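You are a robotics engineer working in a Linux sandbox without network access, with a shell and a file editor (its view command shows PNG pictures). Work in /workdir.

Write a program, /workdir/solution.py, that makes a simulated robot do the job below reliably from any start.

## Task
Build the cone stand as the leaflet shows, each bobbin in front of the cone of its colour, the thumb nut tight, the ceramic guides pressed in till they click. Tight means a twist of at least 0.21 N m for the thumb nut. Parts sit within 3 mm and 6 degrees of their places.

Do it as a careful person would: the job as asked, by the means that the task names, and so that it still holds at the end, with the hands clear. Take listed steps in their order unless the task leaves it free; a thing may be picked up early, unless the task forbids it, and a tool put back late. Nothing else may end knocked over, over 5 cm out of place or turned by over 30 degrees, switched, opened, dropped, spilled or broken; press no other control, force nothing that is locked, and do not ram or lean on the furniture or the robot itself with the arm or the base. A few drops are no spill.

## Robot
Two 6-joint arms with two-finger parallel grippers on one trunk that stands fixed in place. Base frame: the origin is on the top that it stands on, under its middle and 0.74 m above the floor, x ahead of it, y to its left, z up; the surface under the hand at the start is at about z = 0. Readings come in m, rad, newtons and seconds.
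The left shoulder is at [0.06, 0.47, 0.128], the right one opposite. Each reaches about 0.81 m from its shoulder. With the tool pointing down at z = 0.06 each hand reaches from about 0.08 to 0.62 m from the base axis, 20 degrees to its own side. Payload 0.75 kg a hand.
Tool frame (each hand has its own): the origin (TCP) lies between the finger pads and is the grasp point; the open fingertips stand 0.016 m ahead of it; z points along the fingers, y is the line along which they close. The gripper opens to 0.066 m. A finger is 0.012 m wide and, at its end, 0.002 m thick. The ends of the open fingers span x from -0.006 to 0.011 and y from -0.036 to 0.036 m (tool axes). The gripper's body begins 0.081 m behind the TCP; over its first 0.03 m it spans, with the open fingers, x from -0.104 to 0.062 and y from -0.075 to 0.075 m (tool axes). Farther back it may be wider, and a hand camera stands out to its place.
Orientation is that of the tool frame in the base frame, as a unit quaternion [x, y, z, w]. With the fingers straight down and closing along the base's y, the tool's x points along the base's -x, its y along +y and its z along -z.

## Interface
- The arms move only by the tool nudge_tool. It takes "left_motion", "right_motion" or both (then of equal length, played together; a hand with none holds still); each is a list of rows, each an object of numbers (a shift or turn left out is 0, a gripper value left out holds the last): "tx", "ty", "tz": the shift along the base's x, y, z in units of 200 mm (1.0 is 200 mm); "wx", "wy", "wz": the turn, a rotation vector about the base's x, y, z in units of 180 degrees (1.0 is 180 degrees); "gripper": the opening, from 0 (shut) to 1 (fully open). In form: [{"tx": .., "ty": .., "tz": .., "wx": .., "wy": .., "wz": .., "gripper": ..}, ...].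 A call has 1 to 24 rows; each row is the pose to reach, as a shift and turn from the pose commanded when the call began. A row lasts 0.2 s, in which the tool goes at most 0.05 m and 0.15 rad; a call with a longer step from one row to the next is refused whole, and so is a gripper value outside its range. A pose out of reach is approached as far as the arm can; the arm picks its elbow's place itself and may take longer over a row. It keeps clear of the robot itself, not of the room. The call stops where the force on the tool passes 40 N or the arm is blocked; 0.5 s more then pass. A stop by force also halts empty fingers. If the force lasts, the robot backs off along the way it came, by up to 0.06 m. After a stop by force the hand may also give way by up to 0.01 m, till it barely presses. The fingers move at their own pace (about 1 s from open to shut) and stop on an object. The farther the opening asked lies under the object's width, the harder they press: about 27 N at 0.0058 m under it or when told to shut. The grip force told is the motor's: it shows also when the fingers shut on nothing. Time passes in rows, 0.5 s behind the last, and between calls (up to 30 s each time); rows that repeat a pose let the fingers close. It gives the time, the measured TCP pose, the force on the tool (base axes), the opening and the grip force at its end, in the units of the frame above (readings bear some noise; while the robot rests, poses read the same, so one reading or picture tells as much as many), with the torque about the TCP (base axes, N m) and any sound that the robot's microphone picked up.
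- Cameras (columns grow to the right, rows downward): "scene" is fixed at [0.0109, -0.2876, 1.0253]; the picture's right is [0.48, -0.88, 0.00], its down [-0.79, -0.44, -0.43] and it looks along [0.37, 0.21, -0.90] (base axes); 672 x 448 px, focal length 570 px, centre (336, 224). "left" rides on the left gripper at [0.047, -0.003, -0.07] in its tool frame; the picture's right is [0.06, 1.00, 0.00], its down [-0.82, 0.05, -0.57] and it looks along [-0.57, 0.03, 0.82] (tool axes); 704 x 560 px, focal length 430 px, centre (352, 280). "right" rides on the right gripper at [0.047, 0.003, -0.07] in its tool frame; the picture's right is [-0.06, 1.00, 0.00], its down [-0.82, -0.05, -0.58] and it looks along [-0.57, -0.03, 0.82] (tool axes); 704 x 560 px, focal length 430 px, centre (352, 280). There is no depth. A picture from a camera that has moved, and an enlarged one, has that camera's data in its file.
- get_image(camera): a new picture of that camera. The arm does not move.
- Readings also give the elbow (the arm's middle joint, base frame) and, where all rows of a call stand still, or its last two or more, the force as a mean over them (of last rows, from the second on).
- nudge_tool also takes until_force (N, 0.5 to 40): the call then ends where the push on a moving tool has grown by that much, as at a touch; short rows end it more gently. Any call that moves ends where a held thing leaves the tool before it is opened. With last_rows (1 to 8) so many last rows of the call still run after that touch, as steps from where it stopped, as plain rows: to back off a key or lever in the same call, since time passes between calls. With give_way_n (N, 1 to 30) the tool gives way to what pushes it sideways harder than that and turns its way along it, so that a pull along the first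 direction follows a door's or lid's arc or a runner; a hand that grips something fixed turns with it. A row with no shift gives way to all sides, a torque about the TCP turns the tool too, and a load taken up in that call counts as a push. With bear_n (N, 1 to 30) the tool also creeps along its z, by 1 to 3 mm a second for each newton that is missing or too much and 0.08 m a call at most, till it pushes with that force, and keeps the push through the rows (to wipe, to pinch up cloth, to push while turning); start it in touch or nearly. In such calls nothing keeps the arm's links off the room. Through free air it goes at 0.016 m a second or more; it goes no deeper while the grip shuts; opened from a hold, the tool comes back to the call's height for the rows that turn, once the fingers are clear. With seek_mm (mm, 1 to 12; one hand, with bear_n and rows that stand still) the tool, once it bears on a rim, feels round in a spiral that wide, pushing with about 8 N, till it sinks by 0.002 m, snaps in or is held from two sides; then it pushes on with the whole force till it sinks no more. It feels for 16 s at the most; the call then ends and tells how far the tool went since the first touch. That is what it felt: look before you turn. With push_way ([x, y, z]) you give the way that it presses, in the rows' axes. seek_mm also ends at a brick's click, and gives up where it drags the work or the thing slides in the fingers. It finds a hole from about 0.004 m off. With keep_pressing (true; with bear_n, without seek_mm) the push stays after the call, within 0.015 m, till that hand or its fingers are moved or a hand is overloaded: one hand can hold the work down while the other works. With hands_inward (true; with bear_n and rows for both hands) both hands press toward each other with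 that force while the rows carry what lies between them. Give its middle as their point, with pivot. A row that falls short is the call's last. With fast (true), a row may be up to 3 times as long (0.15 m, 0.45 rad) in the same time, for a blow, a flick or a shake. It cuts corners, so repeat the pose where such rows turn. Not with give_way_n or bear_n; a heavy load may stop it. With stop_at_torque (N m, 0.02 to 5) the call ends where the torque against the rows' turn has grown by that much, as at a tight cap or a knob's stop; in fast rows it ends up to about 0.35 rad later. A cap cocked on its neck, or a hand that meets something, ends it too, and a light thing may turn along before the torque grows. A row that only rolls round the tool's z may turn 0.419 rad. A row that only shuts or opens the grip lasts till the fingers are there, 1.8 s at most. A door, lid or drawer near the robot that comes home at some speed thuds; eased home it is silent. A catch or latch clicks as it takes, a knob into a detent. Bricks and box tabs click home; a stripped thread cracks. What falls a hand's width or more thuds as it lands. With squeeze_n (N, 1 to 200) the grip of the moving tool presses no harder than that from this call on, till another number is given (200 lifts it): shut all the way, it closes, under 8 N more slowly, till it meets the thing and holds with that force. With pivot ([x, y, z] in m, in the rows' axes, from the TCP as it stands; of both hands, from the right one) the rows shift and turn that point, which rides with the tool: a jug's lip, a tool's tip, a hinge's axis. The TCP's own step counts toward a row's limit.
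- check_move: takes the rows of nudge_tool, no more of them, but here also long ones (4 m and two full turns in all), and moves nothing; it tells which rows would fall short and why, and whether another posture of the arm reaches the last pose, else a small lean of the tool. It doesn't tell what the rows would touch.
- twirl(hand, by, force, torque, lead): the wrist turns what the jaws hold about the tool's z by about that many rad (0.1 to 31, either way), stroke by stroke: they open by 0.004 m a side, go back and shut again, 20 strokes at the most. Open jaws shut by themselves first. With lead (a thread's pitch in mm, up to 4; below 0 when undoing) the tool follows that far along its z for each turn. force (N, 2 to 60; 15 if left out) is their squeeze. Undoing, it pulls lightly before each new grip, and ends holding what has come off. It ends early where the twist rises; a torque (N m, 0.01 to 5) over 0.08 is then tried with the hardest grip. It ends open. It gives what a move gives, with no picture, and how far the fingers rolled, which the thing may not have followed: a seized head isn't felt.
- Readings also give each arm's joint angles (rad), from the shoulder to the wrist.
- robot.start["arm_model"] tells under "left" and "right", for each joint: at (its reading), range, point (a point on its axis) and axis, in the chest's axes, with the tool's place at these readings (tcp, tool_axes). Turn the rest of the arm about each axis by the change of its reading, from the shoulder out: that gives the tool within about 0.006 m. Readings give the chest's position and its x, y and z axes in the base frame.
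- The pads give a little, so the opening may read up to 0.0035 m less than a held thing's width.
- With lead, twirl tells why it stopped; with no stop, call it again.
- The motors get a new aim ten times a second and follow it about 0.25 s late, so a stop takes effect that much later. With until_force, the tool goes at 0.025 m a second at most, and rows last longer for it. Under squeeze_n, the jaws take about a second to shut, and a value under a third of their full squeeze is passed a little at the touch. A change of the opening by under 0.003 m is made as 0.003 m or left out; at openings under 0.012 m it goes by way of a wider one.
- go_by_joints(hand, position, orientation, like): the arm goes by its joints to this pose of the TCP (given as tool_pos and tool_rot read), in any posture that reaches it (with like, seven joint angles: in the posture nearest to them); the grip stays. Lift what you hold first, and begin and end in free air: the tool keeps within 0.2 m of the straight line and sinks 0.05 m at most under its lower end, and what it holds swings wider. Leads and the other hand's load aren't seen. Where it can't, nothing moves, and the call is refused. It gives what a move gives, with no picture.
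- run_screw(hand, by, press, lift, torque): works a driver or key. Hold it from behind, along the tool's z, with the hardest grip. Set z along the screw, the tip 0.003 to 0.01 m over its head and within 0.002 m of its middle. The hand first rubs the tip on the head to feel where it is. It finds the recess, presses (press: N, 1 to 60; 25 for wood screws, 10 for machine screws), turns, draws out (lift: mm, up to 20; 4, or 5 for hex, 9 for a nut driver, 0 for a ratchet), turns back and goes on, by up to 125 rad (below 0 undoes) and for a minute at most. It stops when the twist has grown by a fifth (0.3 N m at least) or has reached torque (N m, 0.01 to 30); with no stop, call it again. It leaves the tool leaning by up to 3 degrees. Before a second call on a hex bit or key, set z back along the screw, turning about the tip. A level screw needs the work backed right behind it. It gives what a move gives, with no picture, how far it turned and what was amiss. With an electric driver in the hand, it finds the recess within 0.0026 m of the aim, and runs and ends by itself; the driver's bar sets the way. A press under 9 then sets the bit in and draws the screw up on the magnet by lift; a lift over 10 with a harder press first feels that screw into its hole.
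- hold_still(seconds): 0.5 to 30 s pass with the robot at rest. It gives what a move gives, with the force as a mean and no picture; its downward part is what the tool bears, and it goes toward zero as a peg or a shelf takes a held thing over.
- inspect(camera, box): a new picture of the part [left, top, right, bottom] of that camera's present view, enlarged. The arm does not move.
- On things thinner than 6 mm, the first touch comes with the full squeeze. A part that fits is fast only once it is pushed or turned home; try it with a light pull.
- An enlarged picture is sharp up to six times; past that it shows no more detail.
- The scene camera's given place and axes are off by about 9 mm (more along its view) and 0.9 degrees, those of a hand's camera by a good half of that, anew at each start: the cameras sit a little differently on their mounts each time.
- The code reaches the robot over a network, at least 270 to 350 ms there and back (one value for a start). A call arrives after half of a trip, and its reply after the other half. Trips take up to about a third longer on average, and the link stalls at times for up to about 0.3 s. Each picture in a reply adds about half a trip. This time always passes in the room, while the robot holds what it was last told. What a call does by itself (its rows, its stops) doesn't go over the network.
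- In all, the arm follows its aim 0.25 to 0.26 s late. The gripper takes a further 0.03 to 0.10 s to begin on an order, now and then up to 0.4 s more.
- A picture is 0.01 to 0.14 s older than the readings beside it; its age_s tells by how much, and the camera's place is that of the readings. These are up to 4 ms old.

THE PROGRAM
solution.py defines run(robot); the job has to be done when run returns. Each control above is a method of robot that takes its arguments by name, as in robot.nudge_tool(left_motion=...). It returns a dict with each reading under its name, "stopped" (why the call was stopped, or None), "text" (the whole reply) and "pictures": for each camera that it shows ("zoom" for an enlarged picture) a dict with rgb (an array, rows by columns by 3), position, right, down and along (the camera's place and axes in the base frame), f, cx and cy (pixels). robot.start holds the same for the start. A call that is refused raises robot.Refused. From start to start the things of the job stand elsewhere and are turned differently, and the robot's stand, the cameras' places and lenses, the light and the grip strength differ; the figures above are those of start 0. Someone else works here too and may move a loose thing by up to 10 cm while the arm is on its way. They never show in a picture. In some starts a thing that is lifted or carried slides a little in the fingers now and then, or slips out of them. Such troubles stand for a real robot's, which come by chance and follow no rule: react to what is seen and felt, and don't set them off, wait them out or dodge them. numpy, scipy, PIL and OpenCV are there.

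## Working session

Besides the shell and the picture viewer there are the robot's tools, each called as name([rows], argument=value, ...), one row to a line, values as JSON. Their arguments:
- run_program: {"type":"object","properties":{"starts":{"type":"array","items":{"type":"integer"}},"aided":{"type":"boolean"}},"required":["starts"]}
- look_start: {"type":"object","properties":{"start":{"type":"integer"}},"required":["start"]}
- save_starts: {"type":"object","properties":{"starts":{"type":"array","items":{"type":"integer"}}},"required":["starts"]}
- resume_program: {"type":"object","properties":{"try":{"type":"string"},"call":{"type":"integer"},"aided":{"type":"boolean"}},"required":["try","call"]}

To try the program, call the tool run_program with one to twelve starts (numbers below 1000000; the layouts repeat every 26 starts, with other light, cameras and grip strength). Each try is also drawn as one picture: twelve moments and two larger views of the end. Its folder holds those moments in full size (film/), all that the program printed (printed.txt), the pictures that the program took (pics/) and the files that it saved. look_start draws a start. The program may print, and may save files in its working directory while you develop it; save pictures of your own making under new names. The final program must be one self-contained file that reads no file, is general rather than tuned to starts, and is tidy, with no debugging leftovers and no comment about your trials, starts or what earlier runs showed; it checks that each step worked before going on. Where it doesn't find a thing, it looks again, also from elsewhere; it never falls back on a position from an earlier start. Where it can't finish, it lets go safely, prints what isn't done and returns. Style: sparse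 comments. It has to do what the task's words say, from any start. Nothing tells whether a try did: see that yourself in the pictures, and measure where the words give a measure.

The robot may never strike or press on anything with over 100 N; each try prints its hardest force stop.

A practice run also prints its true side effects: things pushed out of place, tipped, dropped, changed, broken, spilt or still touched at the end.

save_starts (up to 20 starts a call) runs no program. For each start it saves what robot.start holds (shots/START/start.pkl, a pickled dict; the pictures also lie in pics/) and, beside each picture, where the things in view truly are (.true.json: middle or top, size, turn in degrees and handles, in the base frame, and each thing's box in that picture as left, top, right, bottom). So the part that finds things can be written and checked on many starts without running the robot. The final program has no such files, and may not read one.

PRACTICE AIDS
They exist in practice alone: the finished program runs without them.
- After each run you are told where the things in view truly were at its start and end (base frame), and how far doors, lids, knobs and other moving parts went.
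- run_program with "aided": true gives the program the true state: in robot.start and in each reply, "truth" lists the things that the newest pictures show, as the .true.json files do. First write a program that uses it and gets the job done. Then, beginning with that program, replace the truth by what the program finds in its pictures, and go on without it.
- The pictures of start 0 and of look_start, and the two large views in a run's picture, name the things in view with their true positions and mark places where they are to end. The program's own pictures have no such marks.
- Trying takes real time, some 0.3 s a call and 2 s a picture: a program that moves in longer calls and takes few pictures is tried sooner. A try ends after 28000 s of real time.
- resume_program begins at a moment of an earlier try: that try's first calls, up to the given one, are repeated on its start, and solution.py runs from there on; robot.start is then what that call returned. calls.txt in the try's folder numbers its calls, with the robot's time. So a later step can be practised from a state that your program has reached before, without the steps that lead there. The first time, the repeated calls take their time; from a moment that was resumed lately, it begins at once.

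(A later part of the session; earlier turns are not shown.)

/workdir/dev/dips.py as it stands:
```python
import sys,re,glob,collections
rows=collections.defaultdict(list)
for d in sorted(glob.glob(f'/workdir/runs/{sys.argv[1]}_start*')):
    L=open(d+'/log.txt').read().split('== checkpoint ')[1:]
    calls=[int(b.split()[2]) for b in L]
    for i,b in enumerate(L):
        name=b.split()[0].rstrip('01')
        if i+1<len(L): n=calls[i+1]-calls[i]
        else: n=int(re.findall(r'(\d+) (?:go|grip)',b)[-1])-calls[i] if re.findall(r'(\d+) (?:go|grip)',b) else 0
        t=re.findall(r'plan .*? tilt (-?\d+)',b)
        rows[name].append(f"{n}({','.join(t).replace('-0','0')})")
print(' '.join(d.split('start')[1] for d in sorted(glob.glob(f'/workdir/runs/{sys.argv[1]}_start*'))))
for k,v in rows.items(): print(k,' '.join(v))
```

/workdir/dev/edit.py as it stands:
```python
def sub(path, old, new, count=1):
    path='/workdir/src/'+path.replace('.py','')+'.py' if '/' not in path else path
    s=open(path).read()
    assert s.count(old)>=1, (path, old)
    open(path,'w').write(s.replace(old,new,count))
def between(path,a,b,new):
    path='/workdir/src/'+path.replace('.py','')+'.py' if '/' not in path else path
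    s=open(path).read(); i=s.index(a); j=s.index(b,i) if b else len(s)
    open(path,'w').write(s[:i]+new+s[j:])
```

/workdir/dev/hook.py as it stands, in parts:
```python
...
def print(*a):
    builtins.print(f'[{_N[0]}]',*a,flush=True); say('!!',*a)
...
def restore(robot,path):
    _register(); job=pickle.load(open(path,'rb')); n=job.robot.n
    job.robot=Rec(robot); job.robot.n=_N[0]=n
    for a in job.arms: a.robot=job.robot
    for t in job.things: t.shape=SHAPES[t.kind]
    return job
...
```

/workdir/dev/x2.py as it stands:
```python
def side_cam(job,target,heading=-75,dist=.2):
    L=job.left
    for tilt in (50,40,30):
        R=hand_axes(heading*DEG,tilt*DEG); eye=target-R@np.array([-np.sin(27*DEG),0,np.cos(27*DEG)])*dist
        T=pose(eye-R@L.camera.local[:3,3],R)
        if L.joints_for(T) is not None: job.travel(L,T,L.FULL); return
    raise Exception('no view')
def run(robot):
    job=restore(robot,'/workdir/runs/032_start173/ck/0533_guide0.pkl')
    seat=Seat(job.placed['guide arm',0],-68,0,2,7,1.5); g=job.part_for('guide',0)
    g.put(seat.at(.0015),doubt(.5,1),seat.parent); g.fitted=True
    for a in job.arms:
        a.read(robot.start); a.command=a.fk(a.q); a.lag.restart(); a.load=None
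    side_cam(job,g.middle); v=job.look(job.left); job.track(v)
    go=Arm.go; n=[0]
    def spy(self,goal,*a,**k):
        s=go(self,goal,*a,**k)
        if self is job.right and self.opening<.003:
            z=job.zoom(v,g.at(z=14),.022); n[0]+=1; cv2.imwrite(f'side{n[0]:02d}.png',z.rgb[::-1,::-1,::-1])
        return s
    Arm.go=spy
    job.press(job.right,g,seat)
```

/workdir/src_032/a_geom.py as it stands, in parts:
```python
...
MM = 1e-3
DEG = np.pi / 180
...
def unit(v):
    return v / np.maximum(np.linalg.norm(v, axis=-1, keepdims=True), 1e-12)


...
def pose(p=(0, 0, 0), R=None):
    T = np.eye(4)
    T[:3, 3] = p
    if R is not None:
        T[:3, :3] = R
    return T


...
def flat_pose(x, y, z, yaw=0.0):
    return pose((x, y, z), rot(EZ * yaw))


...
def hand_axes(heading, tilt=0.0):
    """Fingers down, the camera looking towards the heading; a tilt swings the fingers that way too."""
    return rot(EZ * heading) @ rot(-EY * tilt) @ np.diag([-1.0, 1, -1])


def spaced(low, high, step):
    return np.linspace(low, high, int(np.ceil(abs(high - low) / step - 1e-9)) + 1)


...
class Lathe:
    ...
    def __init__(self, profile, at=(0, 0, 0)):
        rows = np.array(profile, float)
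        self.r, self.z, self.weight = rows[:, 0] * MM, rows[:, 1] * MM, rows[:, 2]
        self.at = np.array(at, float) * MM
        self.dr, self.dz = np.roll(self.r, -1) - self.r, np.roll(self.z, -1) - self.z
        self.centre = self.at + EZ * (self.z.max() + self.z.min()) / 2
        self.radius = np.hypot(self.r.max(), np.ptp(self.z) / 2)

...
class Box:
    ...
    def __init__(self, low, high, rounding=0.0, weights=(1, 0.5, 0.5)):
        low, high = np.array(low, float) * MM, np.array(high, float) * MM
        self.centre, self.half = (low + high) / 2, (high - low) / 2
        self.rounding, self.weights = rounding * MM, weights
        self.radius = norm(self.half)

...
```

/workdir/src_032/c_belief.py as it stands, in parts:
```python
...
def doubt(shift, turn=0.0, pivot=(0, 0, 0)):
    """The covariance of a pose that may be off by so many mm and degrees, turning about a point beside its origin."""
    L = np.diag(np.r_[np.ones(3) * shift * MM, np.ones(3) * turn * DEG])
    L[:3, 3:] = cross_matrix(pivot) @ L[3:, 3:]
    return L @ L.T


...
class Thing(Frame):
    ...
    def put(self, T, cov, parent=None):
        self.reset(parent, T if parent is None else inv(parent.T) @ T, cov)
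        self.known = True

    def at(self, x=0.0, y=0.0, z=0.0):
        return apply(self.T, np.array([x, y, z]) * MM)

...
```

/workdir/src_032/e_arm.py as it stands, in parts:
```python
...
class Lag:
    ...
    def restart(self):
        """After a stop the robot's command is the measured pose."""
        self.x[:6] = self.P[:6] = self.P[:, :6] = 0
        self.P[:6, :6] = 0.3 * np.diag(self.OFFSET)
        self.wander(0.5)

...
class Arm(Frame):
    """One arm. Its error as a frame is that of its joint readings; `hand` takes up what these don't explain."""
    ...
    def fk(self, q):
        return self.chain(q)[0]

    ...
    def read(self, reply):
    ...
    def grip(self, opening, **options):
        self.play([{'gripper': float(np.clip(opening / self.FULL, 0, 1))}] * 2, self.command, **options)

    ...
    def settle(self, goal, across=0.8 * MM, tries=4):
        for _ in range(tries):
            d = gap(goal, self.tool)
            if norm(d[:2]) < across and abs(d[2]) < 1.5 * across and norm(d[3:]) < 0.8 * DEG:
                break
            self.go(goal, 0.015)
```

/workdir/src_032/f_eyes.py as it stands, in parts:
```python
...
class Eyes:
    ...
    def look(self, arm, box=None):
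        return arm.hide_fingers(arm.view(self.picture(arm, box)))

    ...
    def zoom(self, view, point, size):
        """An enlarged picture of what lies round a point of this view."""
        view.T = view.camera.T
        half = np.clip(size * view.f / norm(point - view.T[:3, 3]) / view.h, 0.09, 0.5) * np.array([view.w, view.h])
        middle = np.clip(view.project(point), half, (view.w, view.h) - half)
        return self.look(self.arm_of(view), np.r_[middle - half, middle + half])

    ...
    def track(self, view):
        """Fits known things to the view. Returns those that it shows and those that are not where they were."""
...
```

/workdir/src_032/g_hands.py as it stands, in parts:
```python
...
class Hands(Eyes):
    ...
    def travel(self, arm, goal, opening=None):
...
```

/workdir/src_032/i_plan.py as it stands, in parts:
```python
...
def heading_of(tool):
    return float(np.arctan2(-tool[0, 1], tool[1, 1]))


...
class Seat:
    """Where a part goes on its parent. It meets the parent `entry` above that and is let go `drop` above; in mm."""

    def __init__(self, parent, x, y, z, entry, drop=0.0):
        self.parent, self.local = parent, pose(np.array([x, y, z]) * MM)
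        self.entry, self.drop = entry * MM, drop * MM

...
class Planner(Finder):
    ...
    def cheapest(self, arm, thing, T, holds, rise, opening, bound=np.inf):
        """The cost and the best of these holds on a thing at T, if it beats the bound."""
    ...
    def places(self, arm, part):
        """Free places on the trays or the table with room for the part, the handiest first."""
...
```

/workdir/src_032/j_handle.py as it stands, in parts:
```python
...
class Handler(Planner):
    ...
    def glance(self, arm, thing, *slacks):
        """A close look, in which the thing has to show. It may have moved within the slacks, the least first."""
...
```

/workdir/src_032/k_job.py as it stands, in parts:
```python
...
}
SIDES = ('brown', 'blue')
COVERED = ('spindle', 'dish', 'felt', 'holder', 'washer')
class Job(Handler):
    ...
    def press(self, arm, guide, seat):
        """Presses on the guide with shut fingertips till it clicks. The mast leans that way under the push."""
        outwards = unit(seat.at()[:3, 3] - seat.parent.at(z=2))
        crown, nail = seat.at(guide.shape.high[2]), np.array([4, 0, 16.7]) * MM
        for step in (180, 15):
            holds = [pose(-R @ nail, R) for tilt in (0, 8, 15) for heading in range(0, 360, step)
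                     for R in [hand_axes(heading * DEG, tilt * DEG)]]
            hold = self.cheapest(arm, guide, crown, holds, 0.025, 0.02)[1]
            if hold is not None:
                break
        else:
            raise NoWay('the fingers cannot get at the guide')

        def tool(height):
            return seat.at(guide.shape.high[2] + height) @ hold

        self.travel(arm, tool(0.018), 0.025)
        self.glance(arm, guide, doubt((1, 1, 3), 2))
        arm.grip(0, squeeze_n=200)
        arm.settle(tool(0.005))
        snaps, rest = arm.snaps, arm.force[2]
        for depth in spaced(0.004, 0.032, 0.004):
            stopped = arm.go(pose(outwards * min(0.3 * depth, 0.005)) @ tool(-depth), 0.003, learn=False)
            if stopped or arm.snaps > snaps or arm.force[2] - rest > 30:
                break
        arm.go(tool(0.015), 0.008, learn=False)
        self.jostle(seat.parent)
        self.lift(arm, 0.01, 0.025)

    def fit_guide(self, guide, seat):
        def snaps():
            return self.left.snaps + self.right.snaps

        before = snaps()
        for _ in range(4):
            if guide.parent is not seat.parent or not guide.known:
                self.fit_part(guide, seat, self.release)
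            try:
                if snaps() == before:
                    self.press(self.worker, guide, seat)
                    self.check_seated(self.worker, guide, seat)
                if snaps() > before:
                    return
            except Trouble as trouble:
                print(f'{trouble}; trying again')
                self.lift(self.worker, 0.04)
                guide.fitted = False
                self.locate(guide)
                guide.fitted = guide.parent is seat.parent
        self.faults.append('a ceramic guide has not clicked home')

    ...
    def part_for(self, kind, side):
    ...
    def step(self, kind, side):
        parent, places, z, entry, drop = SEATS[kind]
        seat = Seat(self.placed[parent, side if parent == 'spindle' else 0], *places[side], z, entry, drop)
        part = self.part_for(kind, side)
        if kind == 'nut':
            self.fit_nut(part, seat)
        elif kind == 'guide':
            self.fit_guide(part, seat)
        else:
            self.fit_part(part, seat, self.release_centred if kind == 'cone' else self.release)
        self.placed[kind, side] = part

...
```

```bash
cd /workdir && cat dev/skew.py; python3 dev/skew.py 032; ls runs/033*; cat runs/033*/log.txt | tail -40
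```

```text
exec(open('/workdir/dev/off.py').read())
for d in sorted(glob.glob(f'/workdir/runs/{sys.argv[1]}_*')):
    o=[]
    for n in ('washer0','nut0','guide0','guide1','square','end'):
        p=glob.glob(f'{d}/ck/*_{n}.pkl')
        if not p: continue
        J=load(p[0]); bar=J.placed['guide arm',0]; m=J.placed['mast',0]
        o.append('%s a%.1f m%.1f'%(n[:3],wrap(yaw_of(inv(J.base.T)@bar.T),np.pi)/DEG,wrap(yaw_of(inv(J.base.T)@m.T),np.pi/2)/DEG))
    c=[np.round(norm(apply(inv(J.placed['spindle',s].T),J.placed['cone',s].T[:3,3])[:2])*1e3,1) for s in (0,1) if ('cone',s) in J.placed]
    print(d[-3:],' | '.join(o),'cones',*c)
157 was a-0.1 m0.1 | nut a-0.0 m-0.4 | gui a-3.4 m-1.7 | gui a-2.9 m-1.2 | squ a-2.8 m-1.0 | end a-0.8 m1.1 cones 0.8 0.6
158 was a-0.2 m-0.1 | nut a-0.2 m-0.2 | gui a-2.7 m-2.6 | gui a-2.6 m-0.3 | squ a-2.6 m-0.2 | end a-0.5 m1.8 cones 0.4 0.6
162 was a-0.0 m0.0 | nut a0.1 m-0.0 | gui a-2.1 m-2.1 | gui a-1.7 m-0.5 | squ a-1.7 m-0.2 | end a-0.2 m1.5 cones 1.1 0.7
163 was a-0.1 m-0.1 | nut a-0.1 m-0.1 | gui a-4.1 m-0.6 | gui a-2.8 m-0.8 | squ a-2.8 m-0.8 | end a-1.1 m1.7 cones 0.7 0.3
165 was a-0.2 m0.3 | nut a0.0 m0.4 | gui a-1.9 m2.5 | gui a-1.5 m3.1 | squ a-1.7 m1.4 | end a-0.3 m1.4 cones 0.7 0.7
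168 was a0.0 m0.2 | nut a0.2 m0.4 | gui a-2.0 m-0.7 | gui a-1.9 m-0.4 | squ a-1.6 m-1.4 | end a0.1 m1.4 cones 0.9 0.9
172 was a-0.2 m0.2 | nut a0.2 m0.4 | gui a-1.6 m-1.7 | gui a-1.7 m-1.3 | squ a-1.0 m-0.8 | end a-1.0 m-0.7 cones 0.7 0.4
173 was a-0.1 m-0.2 | nut a0.1 m-0.1 | gui a-4.2 m-1.9 | gui a-3.5 m-1.7 | squ a-3.6 m0.4 | end a-3.1 m-0.1 cones 1.0 0.1
177 was a0.5 m0.1 | nut a0.5 m0.3 | gui a-4.8 m-1.0 | gui a-4.4 m0.3 | squ a-3.8 m0.4 | end a-3.7 m-0.2 cones 1.1 1.2
178 was a-0.2 m0.3 | nut a-0.1 m0.2 | gui a-3.3 m-3.5 | gui a-3.2 m-2.5 | squ a-3.4 m0.0 | end a-2.4 m1.0 cones 0.9 0.7
179 was a-0.4 m-0.2 | nut a-0.4 m-0.3 | gui a-1.3 m-2.1 | gui a-1.5 m-1.0 | squ a-1.8 m-0.3 | end a-0.8 m0.3 cones 1.2 0.7
181 was a0.0 m0.0 | nut a0.1 m0.2 | gui a-6.3 m-3.3 | gui a-4.8 m-1.7 | squ a-4.2 m-0.9 | end a-3.9 m-0.1 cones 0.8 0.9
calls.txt
ck
film
film.png
log.txt
ov
pics
printed.txt
side01.png
side02.png
side03.png
side04.png
side05.png
side06.png
side07.png
side08.png
side09.png
side10.png
solution.py
  [535] track 0.79 z2.6 0.7s base76 righ91 mast96 guid78 wash44 nut59 guid53 guid49 spin60 dish59 felt52 cone82 cone76
  [537] track 0.79 z1.1 0.2s base58 left90 guid80 guid77
  538 grip 0.0
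      539 go miss [ 0.1 -0.6  0.8] [ 0.2  0.2 -0. ] F [-0. -3. -4.] 0.0
      541 go miss [-2.4  2.3  4.7] [1.1 0.4 0.2] F [-1.  4.  6.] 0.0
      543 go miss [-1.9  2.7  7.9] [1.6 0.4 0.2] F [-1.  1. 10.] 0.0
      545 go miss [-1.1  2.2 11.8] [ 2.1  0.3 -0. ] F [-0.  3. 15.] 0.0
      547 go miss [-1.1  1.6 15.8] [2.6 0.1 0.2] F [-0.  2. 15.] 0.0
      549 go miss [-1.5  1.6 19.5] [ 3.2 -0.1  0.1] F [ 1.  4. 18.] 0.0
      551 go miss [-1.8  1.6 23.2] [ 3.6 -0.2  0.1] F [-1. -3. 19.] 0.0
      553 go miss [-1.9  1.8 27.1] [ 4.1 -0.2  0.1] F [ 0.  3. 24.] 0.0
      555 go miss [-1.8  2.2 30.9] [ 4.7 -0.5 -0. ] F [ 2.  7. 29.] 0.0
      557 go miss [-0.2 -0.5  1.4] [ 0.2  0.2 -0.2] F [ -4. -10.  -6.] 0.0
```

```bash
cd /workdir && for s in runs/032_start*; do echo "== $s $(grep -h twist $s/printed.txt | tr '\n' ' ')"; awk '/checkpoint nut0/{f=1} /checkpoint guide0/{f=0} f' $s/log.txt | grep "turn q5" | tail -n 16 | awk '{printf "%s/%s ",$3,$5}'; echo; done; python3 dev/dips.py 032 | tail -16
```

```text
== runs/032_start157 [670] twist 0.34 
2.40/-0.05 2.40/-0.05 2.40/-0.03 2.40/-0.06 2.40/-0.02 2.40/-0.04 2.31/0.03 2.34/-0.03 2.37/-0.15 2.40/-0.29 2.42/-0.33 2.44/-0.35 2.47/-0.32 2.49/-0.36 2.51/-0.38 2.53/-0.39 
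== runs/032_start158 [556] twist 0.33 
2.40/-0.05 2.39/-0.03 2.40/-0.10 2.21/0.01 2.25/-0.04 2.28/-0.18 2.30/-0.25 2.32/-0.31 2.33/-0.30 2.35/-0.30 2.37/-0.29 2.39/-0.36 2.40/-0.35 2.42/-0.36 2.44/-0.34 2.45/-0.40 
== runs/032_start162 [538] twist 0.33 
2.39/-0.06 2.41/-0.06 2.41/-0.07 2.20/0.02 2.24/-0.03 2.27/-0.22 2.30/-0.21 2.33/-0.29 2.36/-0.23 2.39/-0.30 2.41/-0.33 2.44/-0.35 2.46/-0.33 2.48/-0.35 2.50/-0.36 2.52/-0.42 
== runs/032_start163 [773] twist 0.34 
-2.49/-0.20 -2.48/-0.15 -2.46/-0.16 -2.65/0.11 -2.62/-0.02 -2.59/0.02 -2.57/-0.15 -2.56/-0.34 -2.55/-0.37 -2.53/-0.35 -2.52/-0.36 -2.51/-0.34 -2.50/-0.41 -2.49/-0.35 -2.48/-0.34 -2.47/-0.31 
== runs/032_start165 [531] twist 0.27 
2.40/-0.07 2.40/-0.03 2.40/-0.05 2.19/0.09 2.23/-0.03 2.26/-0.14 2.29/-0.24 2.31/-0.28 2.33/-0.23 2.35/-0.26 2.36/-0.30 2.38/-0.25 2.40/-0.32 2.42/-0.32 2.44/-0.32 2.46/-0.32 
== runs/032_start168 [570] twist 0.29 
2.40/-0.06 2.40/-0.01 2.40/-0.05 2.33/-0.01 2.36/-0.06 2.39/-0.25 2.42/-0.25 2.45/-0.26 2.47/-0.28 2.49/-0.31 2.51/-0.29 2.53/-0.31 2.55/-0.34 2.57/-0.33 2.58/-0.31 2.60/-0.34 
== runs/032_start172 [523] twist 0.37 
-2.48/-0.04 -2.45/-0.21 -2.42/-0.26 -2.39/-0.26 -2.36/-0.30 -2.34/-0.21 -2.31/-0.18 -2.27/-0.17 -2.24/-0.23 -2.21/-0.24 -2.19/-0.30 -2.65/0.02 -2.60/-0.02 -2.56/-0.05 -2.55/-0.39 -2.54/-0.46 
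== runs/032_start173 [533] twist 0.30 
2.40/-0.09 2.40/-0.03 2.40/-0.05 2.25/0.01 2.28/-0.02 2.30/-0.29 2.33/-0.24 2.35/-0.30 2.37/-0.28 2.39/-0.26 2.41/-0.29 2.43/-0.34 2.44/-0.31 2.46/-0.35 2.47/-0.36 2.49/-0.29 
== runs/032_start177 [504] twist 0.39 
2.40/-0.06 2.40/-0.03 2.40/-0.01 2.40/-0.04 2.40/-0.01 2.38/-0.06 2.41/-0.23 2.44/-0.33 2.47/-0.25 2.50/-0.28 2.53/-0.34 2.55/-0.35 2.58/-0.38 2.60/-0.35 2.62/-0.38 2.64/-0.45 
== runs/032_start178 [559] twist 0.35 
2.40/-0.04 2.40/-0.09 2.40/-0.06 2.39/-0.08 2.29/0.02 2.32/-0.18 2.34/-0.24 2.36/-0.31 2.37/-0.28 2.39/-0.27 2.41/-0.32 2.42/-0.30 2.44/-0.33 2.45/-0.37 2.47/-0.41 2.48/-0.41 
== runs/032_start179 [563] twist 0.32 
2.39/-0.06 2.40/-0.01 2.39/-0.15 -2.60/0.16 -2.57/0.02 -2.54/-0.00 -2.52/-0.06 -2.50/-0.24 -2.49/-0.26 -2.48/-0.28 -2.47/-0.25 -2.46/-0.26 -2.45/-0.32 -2.44/-0.37 -2.44/-0.34 -2.43/-0.32 
== runs/032_start181 [551] twist 0.28 
-2.38/-0.11 -2.35/-0.12 -2.33/-0.21 -2.70/0.05 -2.65/-0.06 -2.62/-0.11 -2.59/-0.29 -2.56/-0.33 -2.54/-0.29 -2.51/-0.32 -2.48/-0.26 -2.45/-0.21 -2.42/-0.21 -2.39/-0.20 -2.35/-0.20 -2.30/-0.10 
157 158 162 163 165 168 172 173 177 178 179 181
base 18() 20() 17() 21() 21() 20() 20() 16() 20() 18() 35() 23()
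bobbin 41(15) 23(0) 25(8) 21(0) 27(8) 22(0) 28(8) 22(0) 25(8) 24(0) 40(15) 38(0) 24(8) 21(0) 26(0) 23(8) 22(8) 27(8) 32(15) 25(0) 23(0) 21(0) 25(0) 25(8)
spindle 25(23) 23(15) 25(15) 24(15) 25(15) 35(15) 65(23,30) 170(-38,53,60,60,53,-68,23,23,38) 26(0) 25(23) 40(23,30) 21(23) 24(15) 23(15) 28(0) 27(30) 23(30) 22(0) 27(15) 24(15) 27(15) 45(23) 26(23) 22(15)
dish 25(23) 23(15) 21(23) 21(23) 25(23) 21(23) 24(30) 23(8) 22(8) 23(23) 26(30) 21(15) 21(23) 22(23) 24(0) 22(30) 24(30) 25(0) 23(23) 26(23) 23(15) 22(30) 22(30) 23(15)
felt 24(23) 22(15) 25(23) 69(23,15) 24(23) 22(23) 31(30) 24(0) 23(8) 21(23) 21(30) 21(15) 22(15) 21(23) 23(0) 24(30) 22(30) 22(0) 22(23) 24(23) 21(15) 21(23) 26(23) 21(15)
holder 25(23) 24(15) 25(23) 25(60) 21(23) 24(60) 26(60) 24(0) 21(8) 26(23) 25(30) 21(23) 21(23) 23(23) 22(0) 23(30) 21(30) 23(0) 27(23) 47(105,60) 27(15) 27(23) 22(30) 23(15)
cone 50(30,53) 155(15,23,23,38,38) 27(30) 24(30) 26(23) 37(23) 35(38,30) 26(23) 25(15) 30(30) 36(30) 28(23) 27(23) 25(23) 31(8) 30(30) 29(30) 23(8) 25(23) 29(23) 34(15) 32(30) 22(30) 31(23)
mast 26(0) 26(0) 32(0) 61(0) 41(0) 42(0) 37(0) 31(0) 28(0) 33(0) 40(0) 26(0)
guidearm 22(8) 24(0) 26(8) 23(0) 26(8) 23(0) 23(8) 25(8) 27(8) 26(8) 23(0) 25(8)
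washer 21(8) 24(0) 21(0) 24(0) 26(8) 21(0) 22(8) 23(8) 23(8) 21(8) 22(8) 21(0)
nut 94(0) 103(0) 107(0) 121(0) 102(0) 98(0) 117(0) 110(0) 93(0) 91(0) 96(0) 143(0)
guide 39(8) 51(0) 81(23) 34(8) 82(60,90,60) 39(8) 56(90,60) 51(15) 36(23) 32(0) 36(0) 35(0) 52(-45,15) 30(0) 85(15) 31(30) 30(0) 50(15) 32(8) 89(90,60) 35(0) 73(53) 55(90,60) 31(0)
square 23() 16() 17() 23() 14() 13() 4() 48() 41() 45() 15() 42()
end 0() 0() 0() 0() 0() 0() 0() 0() 0() 0() 0() 0()
```

```bash
cd /workdir && for s in runs/032_start*; do echo "== $s"; grep -v "skew\|twist" $s/printed.txt | cut -c1-150; done
```

```text
== runs/032_start157
[314] >> nudge_tool stopped in row 5 (left hand): the held thing left the tool; the commanded p None
[314] the cone slipped in the fingers; trying again
[386] the cone sits 2 mm off its place; trying again
[423] the cone sits 2 mm off its place; trying again
[438] >> nudge_tool stopped in row 6 (left hand): the held thing left the tool; the commanded p None
[438] the cone slipped in the fingers; trying again
[477] the cone sits 2 mm off its place; trying again
[784] The cone stand is built.
== runs/032_start158
[239] the left arm cannot reach [ 0.283 -0.047  0.138]; trying again
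[241] the felt cannot be set down as it is held; trying again
[591] >> nudge_tool stopped in row 12 (right hand): the force on the tool passed its limit at 4 None
[606] >> nudge_tool stopped in row 10 (right hand): the force on the tool passed its limit at 4 None
[688] The cone stand is built.
== runs/032_start162
[549] the guide cannot be set down as it is held; trying again
[551] the guide cannot be set down as it is held; trying again
[677] The cone stand is built.
== runs/032_start163
[111] >> nudge_tool stopped in row 6 (left hand): the held thing left the tool; the commanded p None
[111] the spindle slipped in the fingers; trying again
[205] the spindle does not show where it should be; trying again
[212] the spindle does not show where it should be; trying again
[222] the spindle does not show where it should be; trying again
[232] the spindle does not show where it should be; trying again
[242] the spindle does not show where it should be; trying again
[255] the spindle does not show where it should be; trying again
[297] the spindle does not show where it should be; trying again
[303] the spindle does not show where it should be; trying again
[487] the cone does not show where it should be; trying again
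[904] The cone stand is built.
== runs/032_start165
[596] the guide sits 3 mm off its place; trying again
[614] The cone stand is built.
== runs/032_start168
[135] the fingers do not get round the spindle; trying again
[655] The cone stand is built.
== runs/032_start172
[610] The cone stand is built.
== runs/032_start173
[698] Not done: a ceramic guide has not clicked home
== runs/032_start177
[626] The cone stand is built.
== runs/032_start178
[653] the guide does not go in; trying again
[726] The cone stand is built.
== runs/032_start179
[643] the guide does not go in; trying again
[687] The cone stand is built.
== runs/032_start181
[675] >> nudge_tool stopped in row 2 (right hand): the held thing left the tool; the commanded  None
[680] The cone stand is built.
```

```bash
cd /workdir && grep -n "def hand_axes" -A8 src/a_geom.py && cat > dev/x3.py <<'EOF'
exec(open('/workdir/dev/x2.py').read().split('def run')[0])
def press2(self, arm, guide, seat):
    outwards = unit(seat.at()[:3, 3] - seat.parent.at(z=2))
    crown = seat.at(guide.shape.high[2])
    for step in (180, 15):
        holds = [pose(-R @ nail, R) for tilt in (0, 8, 15) for heading in range(0, 360, step)
                 for R in [hand_axes(heading * DEG, tilt * DEG)] for nail in [np.array([4 - 3.3 * np.sign(R[2, 0]) * (tilt > 0), 0, 16.7]) * MM]]
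        hold = self.cheapest(arm, guide, crown, holds, 0.025, 0.02)[1]
        if hold is not None:
            break
    print('tilt',np.arctan2(-hold[2,0],-hold[2,2])/DEG,'heading',heading_of(crown@hold)/DEG,hold[:3,3]*1e3)
    def tool(height):
        return seat.at(guide.shape.high[2] + height) @ hold
    self.travel(arm, tool(0.018), 0.025)
    self.glance(arm, guide, doubt((1, 1, 3), 2))
    arm.grip(0, squeeze_n=200)
    arm.settle(tool(0.005))
    snaps, rest = arm.snaps, arm.force[2]
    for depth in spaced(0.004, 0.032, 0.004):
        stopped = arm.go(pose(outwards * min(0.3 * depth, 0.005)) @ tool(-depth), 0.003, learn=False)
        print(depth,arm.force,arm.snaps-snaps)
        if stopped or arm.snaps > snaps or arm.force[2] - rest > 30:
            break
    arm.go(tool(0.015), 0.008, learn=False)
def run(robot):
    job=restore(robot,'/workdir/runs/032_start173/ck/0533_guide0.pkl')
    seat=Seat(job.placed['guide arm',0],-68,0,2,7,1.5); g=job.part_for('guide',0)
    g.put(seat.at(.0015),doubt(.5,1),seat.parent); g.fitted=True
    for a in job.arms:
        a.read(robot.start); a.command=a.fk(a.q); a.lag.restart(); a.load=None
    side_cam(job,g.middle); v=job.look(job.left); job.track(v)
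    go=Arm.go; n=[0]
    def spy(self,goal,*a,**k):
        s=go(self,goal,*a,**k)
        if self is job.right and self.opening<.003:
            z=job.zoom(v,g.at(z=14),.022); n[0]+=1; cv2.imwrite(f'side{n[0]:02d}.png',z.rgb[::-1,::-1,::-1])
        return s
    Arm.go=spy
    press2(job,job.right,g,seat)
EOF
python3 dev/build.py dev/hook.py dev/x3.py
```

```text
92:def hand_axes(heading, tilt=0.0):
93-    """Fingers down, the camera looking towards the heading; a tilt swings the fingers that way too."""
94-    return rot(EZ * heading) @ rot(-EY * tilt) @ np.diag([-1.0, 1, -1])
95-
96-
97-def spaced(low, high, step):
98-    return np.linspace(low, high, int(np.ceil(abs(high - low) / step - 1e-9)) + 1)
99-
100-
```

resume_program(try="032_start173", call=553)

```text
start 173: the program ran to its end; ended at 1173 s after 23 calls; force stops 0; side effects: none; picture: runs/034_start173/film.png
truly, at the start (base frame, m): cone stand base middle [0.313, -0.063, 0.021], turned -54.0 degrees; square mast middle [0.435, -0.4, 0.121], turned -90.0 degrees; spindle middle [0.355, 0.14, 0.062], turned 90.0 degrees; cone dish middle [0.355, 0.315, 0.015], turned 90.0 degrees; felt pad middle [0.273, 0.212, 0.02], turned 90.0 degrees; cone holder middle [0.277, 0.335, 0.027], turned 90.0 degrees; brown thread cone middle [0.44, 0.225, 0.05], turned 90.0 degrees; large brown bobbin middle [0.36, -0.415, 0.015], turned 90.0 degrees; spindle middle [0.435, 0.14, 0.062], turned 90.0 degrees; cone dish middle [0.355, 0.225, 0.015], turned 90.0 degrees; felt pad middle [0.273, 0.134, 0.02], turned 90.0 degrees; cone holder middle [0.296, 0.284, 0.027], turned 109.0 degrees; blue thread cone middle [0.44, 0.315, 0.05], turned 90.0 degrees; large blue bobbin middle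 [0.36, -0.36, 0.015], turned 90.0 degrees; guide arm middle [0.285, -0.33, 0.022], turned -90.0 degrees; thick washer middle [0.43, -0.325, 0.019], turned 90.0 degrees
truly, at the end (base frame, m): cone stand base middle [0.206, -0.064, 0.021], turned -55.0 degrees; square mast middle [0.215, -0.059, 0.126], turned -55.0 degrees; spindle middle [0.175, -0.003, 0.067], turned 65.0 degrees; cone dish middle [0.254, -0.113, 0.037], turned 112.0 degrees; felt pad middle [0.254, -0.114, 0.039], turned 1.0 degrees; brown thread cone middle [0.176, -0.003, 0.083], turned 41.0 degrees; cone dish middle [0.175, -0.003, 0.037], turned 47.0 degrees; blue thread cone middle [0.253, -0.114, 0.083], turned 90.0 degrees; guide arm middle [0.215, -0.058, 0.218], turned -59.0 degrees; thick washer middle [0.215, -0.059, 0.225], turned -173.0 degrees; thumb nut middle [0.215, -0.059, 0.236], turned 90.0 degrees; ceramic thread guide middle [0.349, -0.283, 0.017], turned 179.0 degrees; ceramic thread guide middle [0.179, 0.0, 0.224], turned 76.0 degrees; spindle parts board middle [0.354, 0.231, 0.016], turned -90.0 degrees
[535] tilt 15.000000000002581 heading 120.83500532182651 [-2.72898048 -0.         18.02034033]
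[548] 0.004 [1.3 6.2 7.4] 0
[550] 0.008 [-1.3  0.9  9.2] 0
[552] 0.012 [ 0.4  4.1 13. ] 0
[554] 0.016 [ 0.5  0.6 12.7] 1
```

```bash
cd /workdir && ls runs/034_start173/*.png && python3 - <<'EOF'
import cv2,glob,numpy as np
f=sorted(glob.glob('runs/034_start173/side*.png'))
ims=[cv2.resize(cv2.imread(x),(420,334)) for x in f]
while len(ims)%3: ims.append(ims[0]*0)
cv2.imwrite('v/a.png',np.vstack([np.hstack(ims[i:i+3]) for i in range(0,len(ims),3)]))
EOF
```

```text
runs/034_start173/film.png
runs/034_start173/side01.png
runs/034_start173/side02.png
runs/034_start173/side03.png
runs/034_start173/side04.png
runs/034_start173/side05.png
runs/034_start173/side06.png
runs/034_start173/side07.png
runs/034_start173/side08.png
runs/034_start173/side09.png
```

View /workdir/v/a.png

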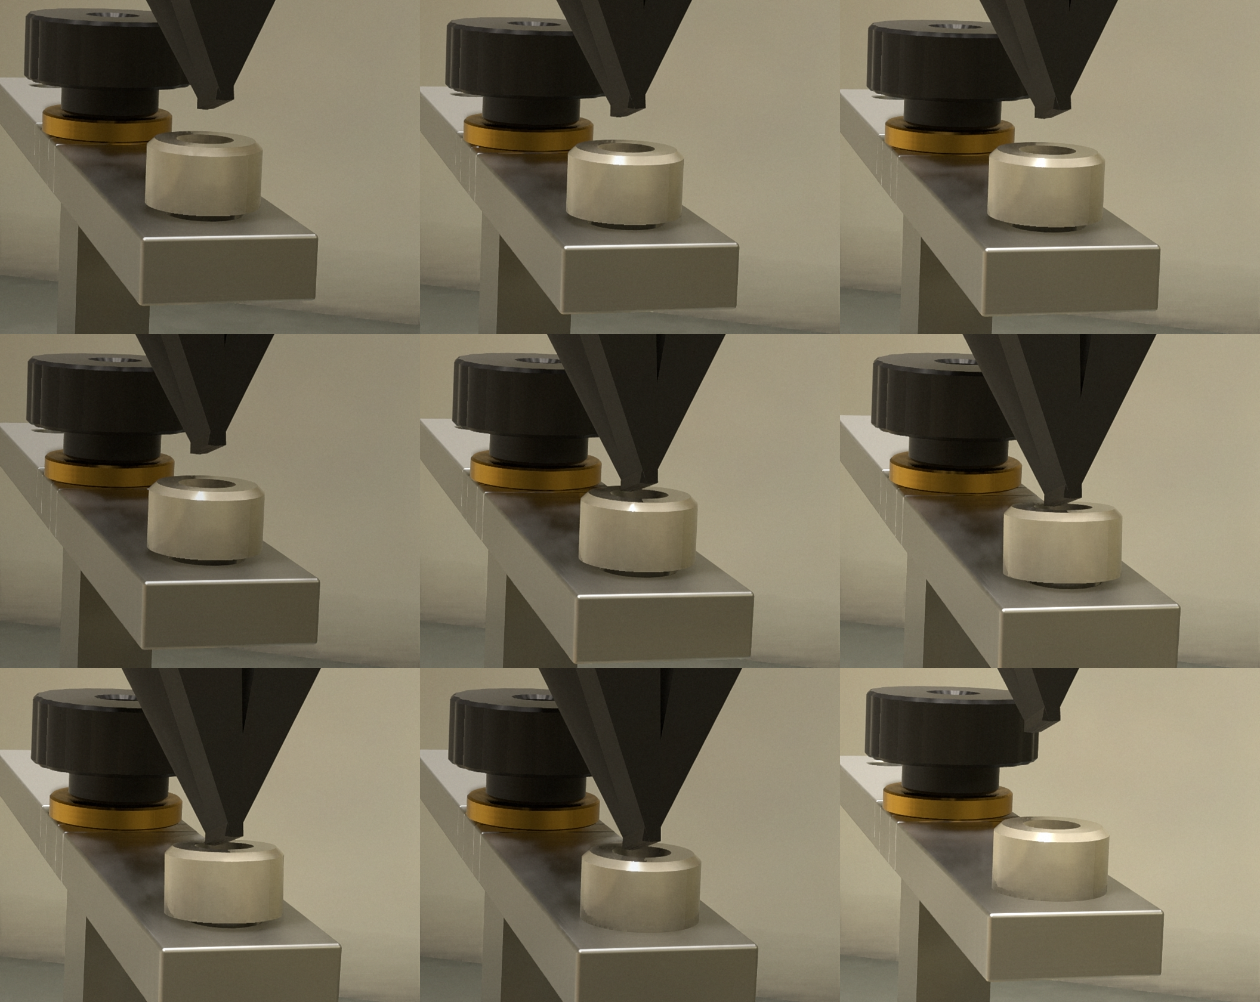

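```bash
cd /workdir && cat > /tmp/e.py <<'EOF'
exec(open('/workdir/dev/edit.py').read())
sub('k_job','''        """Presses on the guide with shut fingertips till it clicks. The mast leans that way under the push."""
        outwards = unit(seat.at()[:3, 3] - seat.parent.at(z=2))
        crown, nail = seat.at(guide.shape.high[2]), np.array([4, 0, 16.7]) * MM
        for step in (180, 15):
            holds = [pose(-R @ nail, R) for tilt in (0, 8, 15) for heading in range(0, 360, step)
                     for R in [hand_axes(heading * DEG, tilt * DEG)]]
''','''        """Presses on the guide with shut fingertips till it clicks. It jams unless the push is central, so a
        tilted tip has its low corner set into the funnel. The mast leans that way under the push."""
        outwards = unit(seat.at()[:3, 3] - seat.parent.at(z=2))
        crown = seat.at(guide.shape.high[2])
        for step in (180, 15):
            holds = [pose(-R @ (nail, 0, 16.7) * MM, R) for tilt, nail in ((0, 4), (8, 7.5), (15, 7.8))
                     for heading in range(0, 360, step) for R in [hand_axes(heading * DEG, tilt * DEG)]]
''')
sub('k_job','arm.force[2] - rest > 30','arm.force[2] - rest > 25')
sub('k_job','''        before = snaps()
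        for _ in range(4):''','''        before = snaps()
        for _ in range(6):''')
sub('k_job','''*places[side], z, entry, drop)
''','''*places[side], z, entry, drop, LEADS.get(kind, 0))
''')
sub('k_job','''SIDES = (''','''# Tightening the nut drags the guide arm round, so that is set on turned the other way; in degrees.
LEADS = {'guide arm': 2.7}
SIDES = (''')
sub('i_plan','''    def __init__(self, parent, x, y, z, entry, drop=0.0):
        self.parent, self.local = parent, pose(np.array([x, y, z]) * MM)''','''    def __init__(self, parent, x, y, z, entry, drop=0.0, turn=0.0):
        self.parent, self.local = parent, flat_pose(x * MM, y * MM, z * MM, turn * DEG)''')
EOF
python3 /tmp/e.py; python3 - <<'EOF'
exec(open('/workdir/dev/off.py').read())
R=hand_axes(0,15*DEG); print(R, R@np.array([9.3,0,16.7]), R@np.array([-1.4,0,16.7]))
EOF
awk '/checkpoint spindle0/{f=1} /checkpoint dish0/{f=0} f' runs/032_start163/log.txt | grep -v "go miss\|off \[" | cut -c1-170 | head -150
```

```text
[[-0.97  0.    0.26]
 [ 0.    1.    0.  ]
 [-0.26  0.   -0.97]] [ -4.66   0.   -18.54] [  5.67   0.   -15.77]
== checkpoint spindle0 call 96 cpu 46 22:10:30
  [99] track 0.81 z2.2 0.4s left90 spin73 spin74 dish88 dish83 felt84 cone77 cone77
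plan spindle left Seat tilt 23 take -58 at [358.  45.  61.] 0.3s
  [101] track 0.83 z1.4 0.2s left94 spin82 spin78
  [103] track 0.84 z0.6 0.2s left94 spin80 spin83
  109 grip 8.8
!! >> nudge_tool stopped in row 6 (left hand): the held thing left the tool; the commanded p None
!! the spindle slipped in the fingers; trying again
  112 grip 0.0
  113 grip 18.1
  [116] wide try [('base', 0.89), ('left tray', 0.12), ('right tray', 0.86)]
  [116] track 0.74 z1.7 5.2s base89 righ91 bobb45 bobb77 mast72 wash47 nut74 guid65 MISS left tray 0.23 MISS guide 0.33 MISS felt -0.02 MISS spindle 0.04
   [117] trials spindle n6 1.9s []
   [117] trials spindle n6 0.8s []
   [117] try_part spindle at [257. -44.  20.] 3.9s
   [118] trials spindle n3 1.0s []
   [118] trials spindle n6 1.0s []
   [118] try_part spindle at [303.   2.  20.] 3.1s
   [119] trials spindle n2 0.8s []
   [119] trials spindle n6 1.2s []
   [119] try_part spindle at [373.  62.  20.] 3.1s
  [119] not found spindle
  [121] track 0.68 z2.0 0.6s base78 righ81 bobb68 bobb78 mast58 guid70 wash42 nut58 guid52 guid53
   [122] trials spindle n6 1.4s []
   [122] trials spindle n6 0.7s []
   [122] try_part spindle at [347. -32.  20.] 3.1s
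   [123] trials spindle n3 0.5s [(np.float64(0.46), 90), (np.float64(0.44), 3), (np.float64(0.36), 94)]
   [123] trials spindle n6 0.6s [(np.float64(0.33), 37)]
   [123] try_part spindle at [411. -44.  20.] 2.3s
   [124] trials spindle n1 0.3s []
   [124] trials spindle n6 0.7s []
   [124] try_part spindle at [287.  -8.  20.] 2.0s
  [124] not found spindle
  [126] wide try [('base', 0.81), ('left tray', 0.12), ('right tray', 0.89)]
  [126] track 0.70 z1.5 6.9s base81 righ91 bobb78 bobb74 mast63 guid69 wash50 nut77 guid49 guid64 MISS left tray 0.12 MISS dish -0.07 MISS felt -0.04 MISS felt 0.04 MISS 
   [127] trials felt n1 0.3s [(np.float64(0.87), 0), (np.float64(0.78), 0)]
   [127] try_part felt at [290.  60.  20.] 0.6s
  [127] FOUND felt [301.  73.  20.] tilt 0 red
   [128] trials spindle n6 2.0s []
   [128] trials spindle n6 1.1s []
   [128] try_part spindle at [253.   6.  20.] 4.0s
   [129] trials spindle n4 0.6s [(np.float64(0.63), 2), (np.float64(0.4), 6), (np.float64(0.36), 90)]
   [129] trials spindle n4 0.4s [(np.float64(0.19), 5)]
   [129] try_part spindle at [363. -56.  20.] 2.0s
  [129] FOUND spindle [366. -27.  56.] tilt 2 steel
plan spindle left Seat tilt 30 take -30 at [366. -27.  56.] 0.5s
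  [131] recheck moved spindle [-2.19 -3.17  0.8 ] [-1.4   0.45  1.52] score 0.50
  [131] track 0.62 z0.5 0.8s righ79 nut72 spin56 MISS left tray 0.12 MISS spindle 0.13
  [134] track 0.58 z1.1 0.8s righ77 nut66 spin57 MISS left tray 0.13 MISS spindle 0.18
  136 grip 8.6
  [139] recheck moved spindle [ 5.68  1.28 -6.02] [-1.11  2.93  0.18] score 0.87
  [139] wide try [('right tray', 0.4)]
  [139] track 0.80 z1.3 0.8s base98 mast35 spin87
  [141] wide try [('right tray', 0.43)]
  [141] track 0.78 z0.7 0.5s base93 mast59 spin87
  [143] wide try [('right tray', 0.16)]
  [143] track 0.76 z0.5 0.4s base92 mast61 spin86
  [150] track 0.76 z2.1 0.3s base97 mast55 spin78
  [156] track 0.81 z1.8 0.2s base97 bobb57 mast72 spin81
  [158] track 0.79 z0.9 0.3s base90 righ67 bobb81 mast72 spin78
  159 grip 15.8
  [161] track 0.66 z1.0 1.0s base92 righ85 mast55 wash45 guid69 spin82 MISS guide 0.39
== checkpoint spindle1 call 161 cpu 95 22:13:54
  [163] track 0.66 z1.0 0.8s  MISS left tray 0.10 MISS spindle 0.04 MISS cone -0.06 MISS cone -0.09
   [164] trials spindle n2 0.8s [(np.float64(0.24), 106)]
   [164] trials spindle n6 1.3s []
   [164] try_part spindle at [494.  35.  20.] 3.4s
   [165] trials spindle n6 1.2s [(np.float64(0.39), 74), (np.float64(0.33), 86), (np.float64(0.32), 82), (np.float64(0.22), 85)]
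   [165] trials spindle n6 0.6s [(np.float64(0.19), 31)]
   [165] try_part spindle at [538. -13.  20.] 3.4s
   [166] trials spindle n6 1.4s [(np.float64(0.4), 90), (np.float64(0.36), 106), (np.float64(0.32), 81), (np.float64(0.31), 71)]
   [166] trials spindle n4 0.4s []
   [166] try_part spindle at [520. -75.  20.] 3.6s
  [166] not found spindle
   [167] trials cone n3 1.1s [(np.float64(0.7), 0), (np.float64(0.38), 0)]
   [167] try_part cone at [482.  21.  20.] 2.5s
  [167] FOUND cone [466.  24.  44.] tilt 0 brown
   [168] trials spindle n6 1.5s [(np.float64(0.5), 90), (np.float64(0.48), 90), (np.float64(0.38), 90)]
   [168] trials spindle n6 0.8s [(np.float64(0.41), 49), (np.float64(0.38), 56)]
   [168] try_part spindle at [538.  55.  20.] 4.1s
   [169] trials spindle n6 1.4s []
   [169] trials spindle n6 0.7s []
   [169] try_part spindle at [398. -35.  20.] 3.9s
   [170] trials spindle n6 1.6s [(np.float64(0.34), 76), (np.float64(0.33), 75), (np.float64(0.3), 90)]
   [170] trials spindle n4 0.4s []
   [170] try_part spindle at [522. -63.  20.] 4.0s
  [170] not found spindle
  [172] wide try [('left tray', 0.08)]
  [172] track 0.86 z2.6 3.3s cone91 MISS left tray 0.09 MISS spindle 0.19 MISS dish 0.03 MISS dish 0.03 MISS cone -0.10
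   [173] trials cone n4 1.5s []
   [173] trials cone n6 1.1s [(np.float64(0.39), 5), (np.float64(0.22), 123)]
   [173] try_part cone at [530. 117.  20.] 4.8s
   [174] trials cone n6 2.3s []
   [174] trials cone n6 1.5s []
   [174] try_part cone at [482.  85.  20.] 5.7s
  [174] not found cone
   [175] trials spindle n6 2.4s []
   [175] trials spindle n6 1.1s [(np.float64(0.34), 63)]
   [175] try_part spindle at [436. 125.  20.] 4.9s
   [176] trials spindle n6 1.6s []
   [176] trials spindle n6 0.7s []
   [176] try_part spindle at [520.  79.  20.] 3.7s
   [177] trials spindle n6 1.5s [(np.float64(0.52), 90), (np.float64(0.5), 90), (np.float64(0.45), 90), (np.float64(0.43), 90)]
   [177] trials spindle n6 0.8s [(np.float64(0.2), 45)]
   [177] try_part spindle at [518. -11.  20.] 3.6s
  [177] not found spindle
  [179] wide try [('left tray', 0.09)]
  [179] track 0.85 z0.7 2.7s cone89 MISS left tray 0.11 MISS spindle 0.13 MISS dish 0.04 MISS cone -0.10
   [180] trials spindle n6 3.1s []
   [180] trials spindle n6 1.5s []
   [180] try_part spindle at [406.  70.  20.] 6.6s
   [181] trials spindle n6 1.1s []
   [181] trials spindle n3 0.2s []
   [181] try_part spindle at [520.  78.  20.] 2.4s
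   [182] trials spindle n6 1.7s []
   [182] trials spindle n6 1.0s []
   [182] try_part spindle at [440. 156.  20.] 4.5s
  [182] not found spindle
  [184] wide try [('left tray', 0.11), ('right tray', 0.86)]
  [184] track 0.63 z2.4 5.7s base77 righ88 mast56 wash40 nut54 felt85 cone84 MISS left tray 0.15 MISS bobbin 0.39 MISS bobbin 0.64 MISS spindle 0.16
   [185] trials spindle n6 2.4s []
   [185] trials spindle n6 1.4s []
   [185] try_part spindle at [378.  30.  20.] 5.2s
   [186] trials spindle n6 1.4s []
   [186] trials spindle n6 0.8s []
   [186] try_part spindle at [528.  52.  20.] 3.4s
   [187] trials spindle n6 3.1s []
   [187] trials spindle n6 1.4s []
   [187] try_part spindle at [394.  94.  20.] 6.2s
  [187] not found spindle
  [189] wide try [('left tray', 0.12)]
  [189] track 0.84 z0.8 2.4s cone89 MISS left tray 0.13 MISS dish -0.00 MISS cone -0.10
   [190] trials spindle n6 2.1s [(np.float64(0.33), 90), (np.float64(0.31), 90), (np.float64(0.3), 94), (np.float64(0.29), 90)]
   [190] trials spindle n6 1.3s []
   [190] try_part spindle at [522.  76.  20.] 4.7s
   [191] trials spindle n6 2.6s []
   [191] trials spindle n6 1.4s []
   [191] try_part spindle at [404.  68.  20.] 5.9s
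   [192] trials spindle n6 1.9s []
   [192] trials spindle n6 0.9s []
   [192] try_part spindle at [432. 158.  20.] 4.4s
  [192] not found spindle
  [194] wide try [('left tray', 0.09)]
  [194] track 0.83 z0.9 3.0s cone90 MISS left tray 0.08 MISS dish 0.01 MISS cone -0.09
   [195] trials spindle n4 1.7s [(np.float64(0.32), 90), (np.float64(0.26), 90)]
   [195] trials spindle n6 1.3s [(np.float64(0.34), 62)]
   [195] try_part spindle at [518.  74.  20.] 4.3s
   [196] trials spindle n6 2.4s []
   [196] trials spindle n6 1.3s []
   [196] try_part spindle at [404.  66.  20.] 5.4s
```

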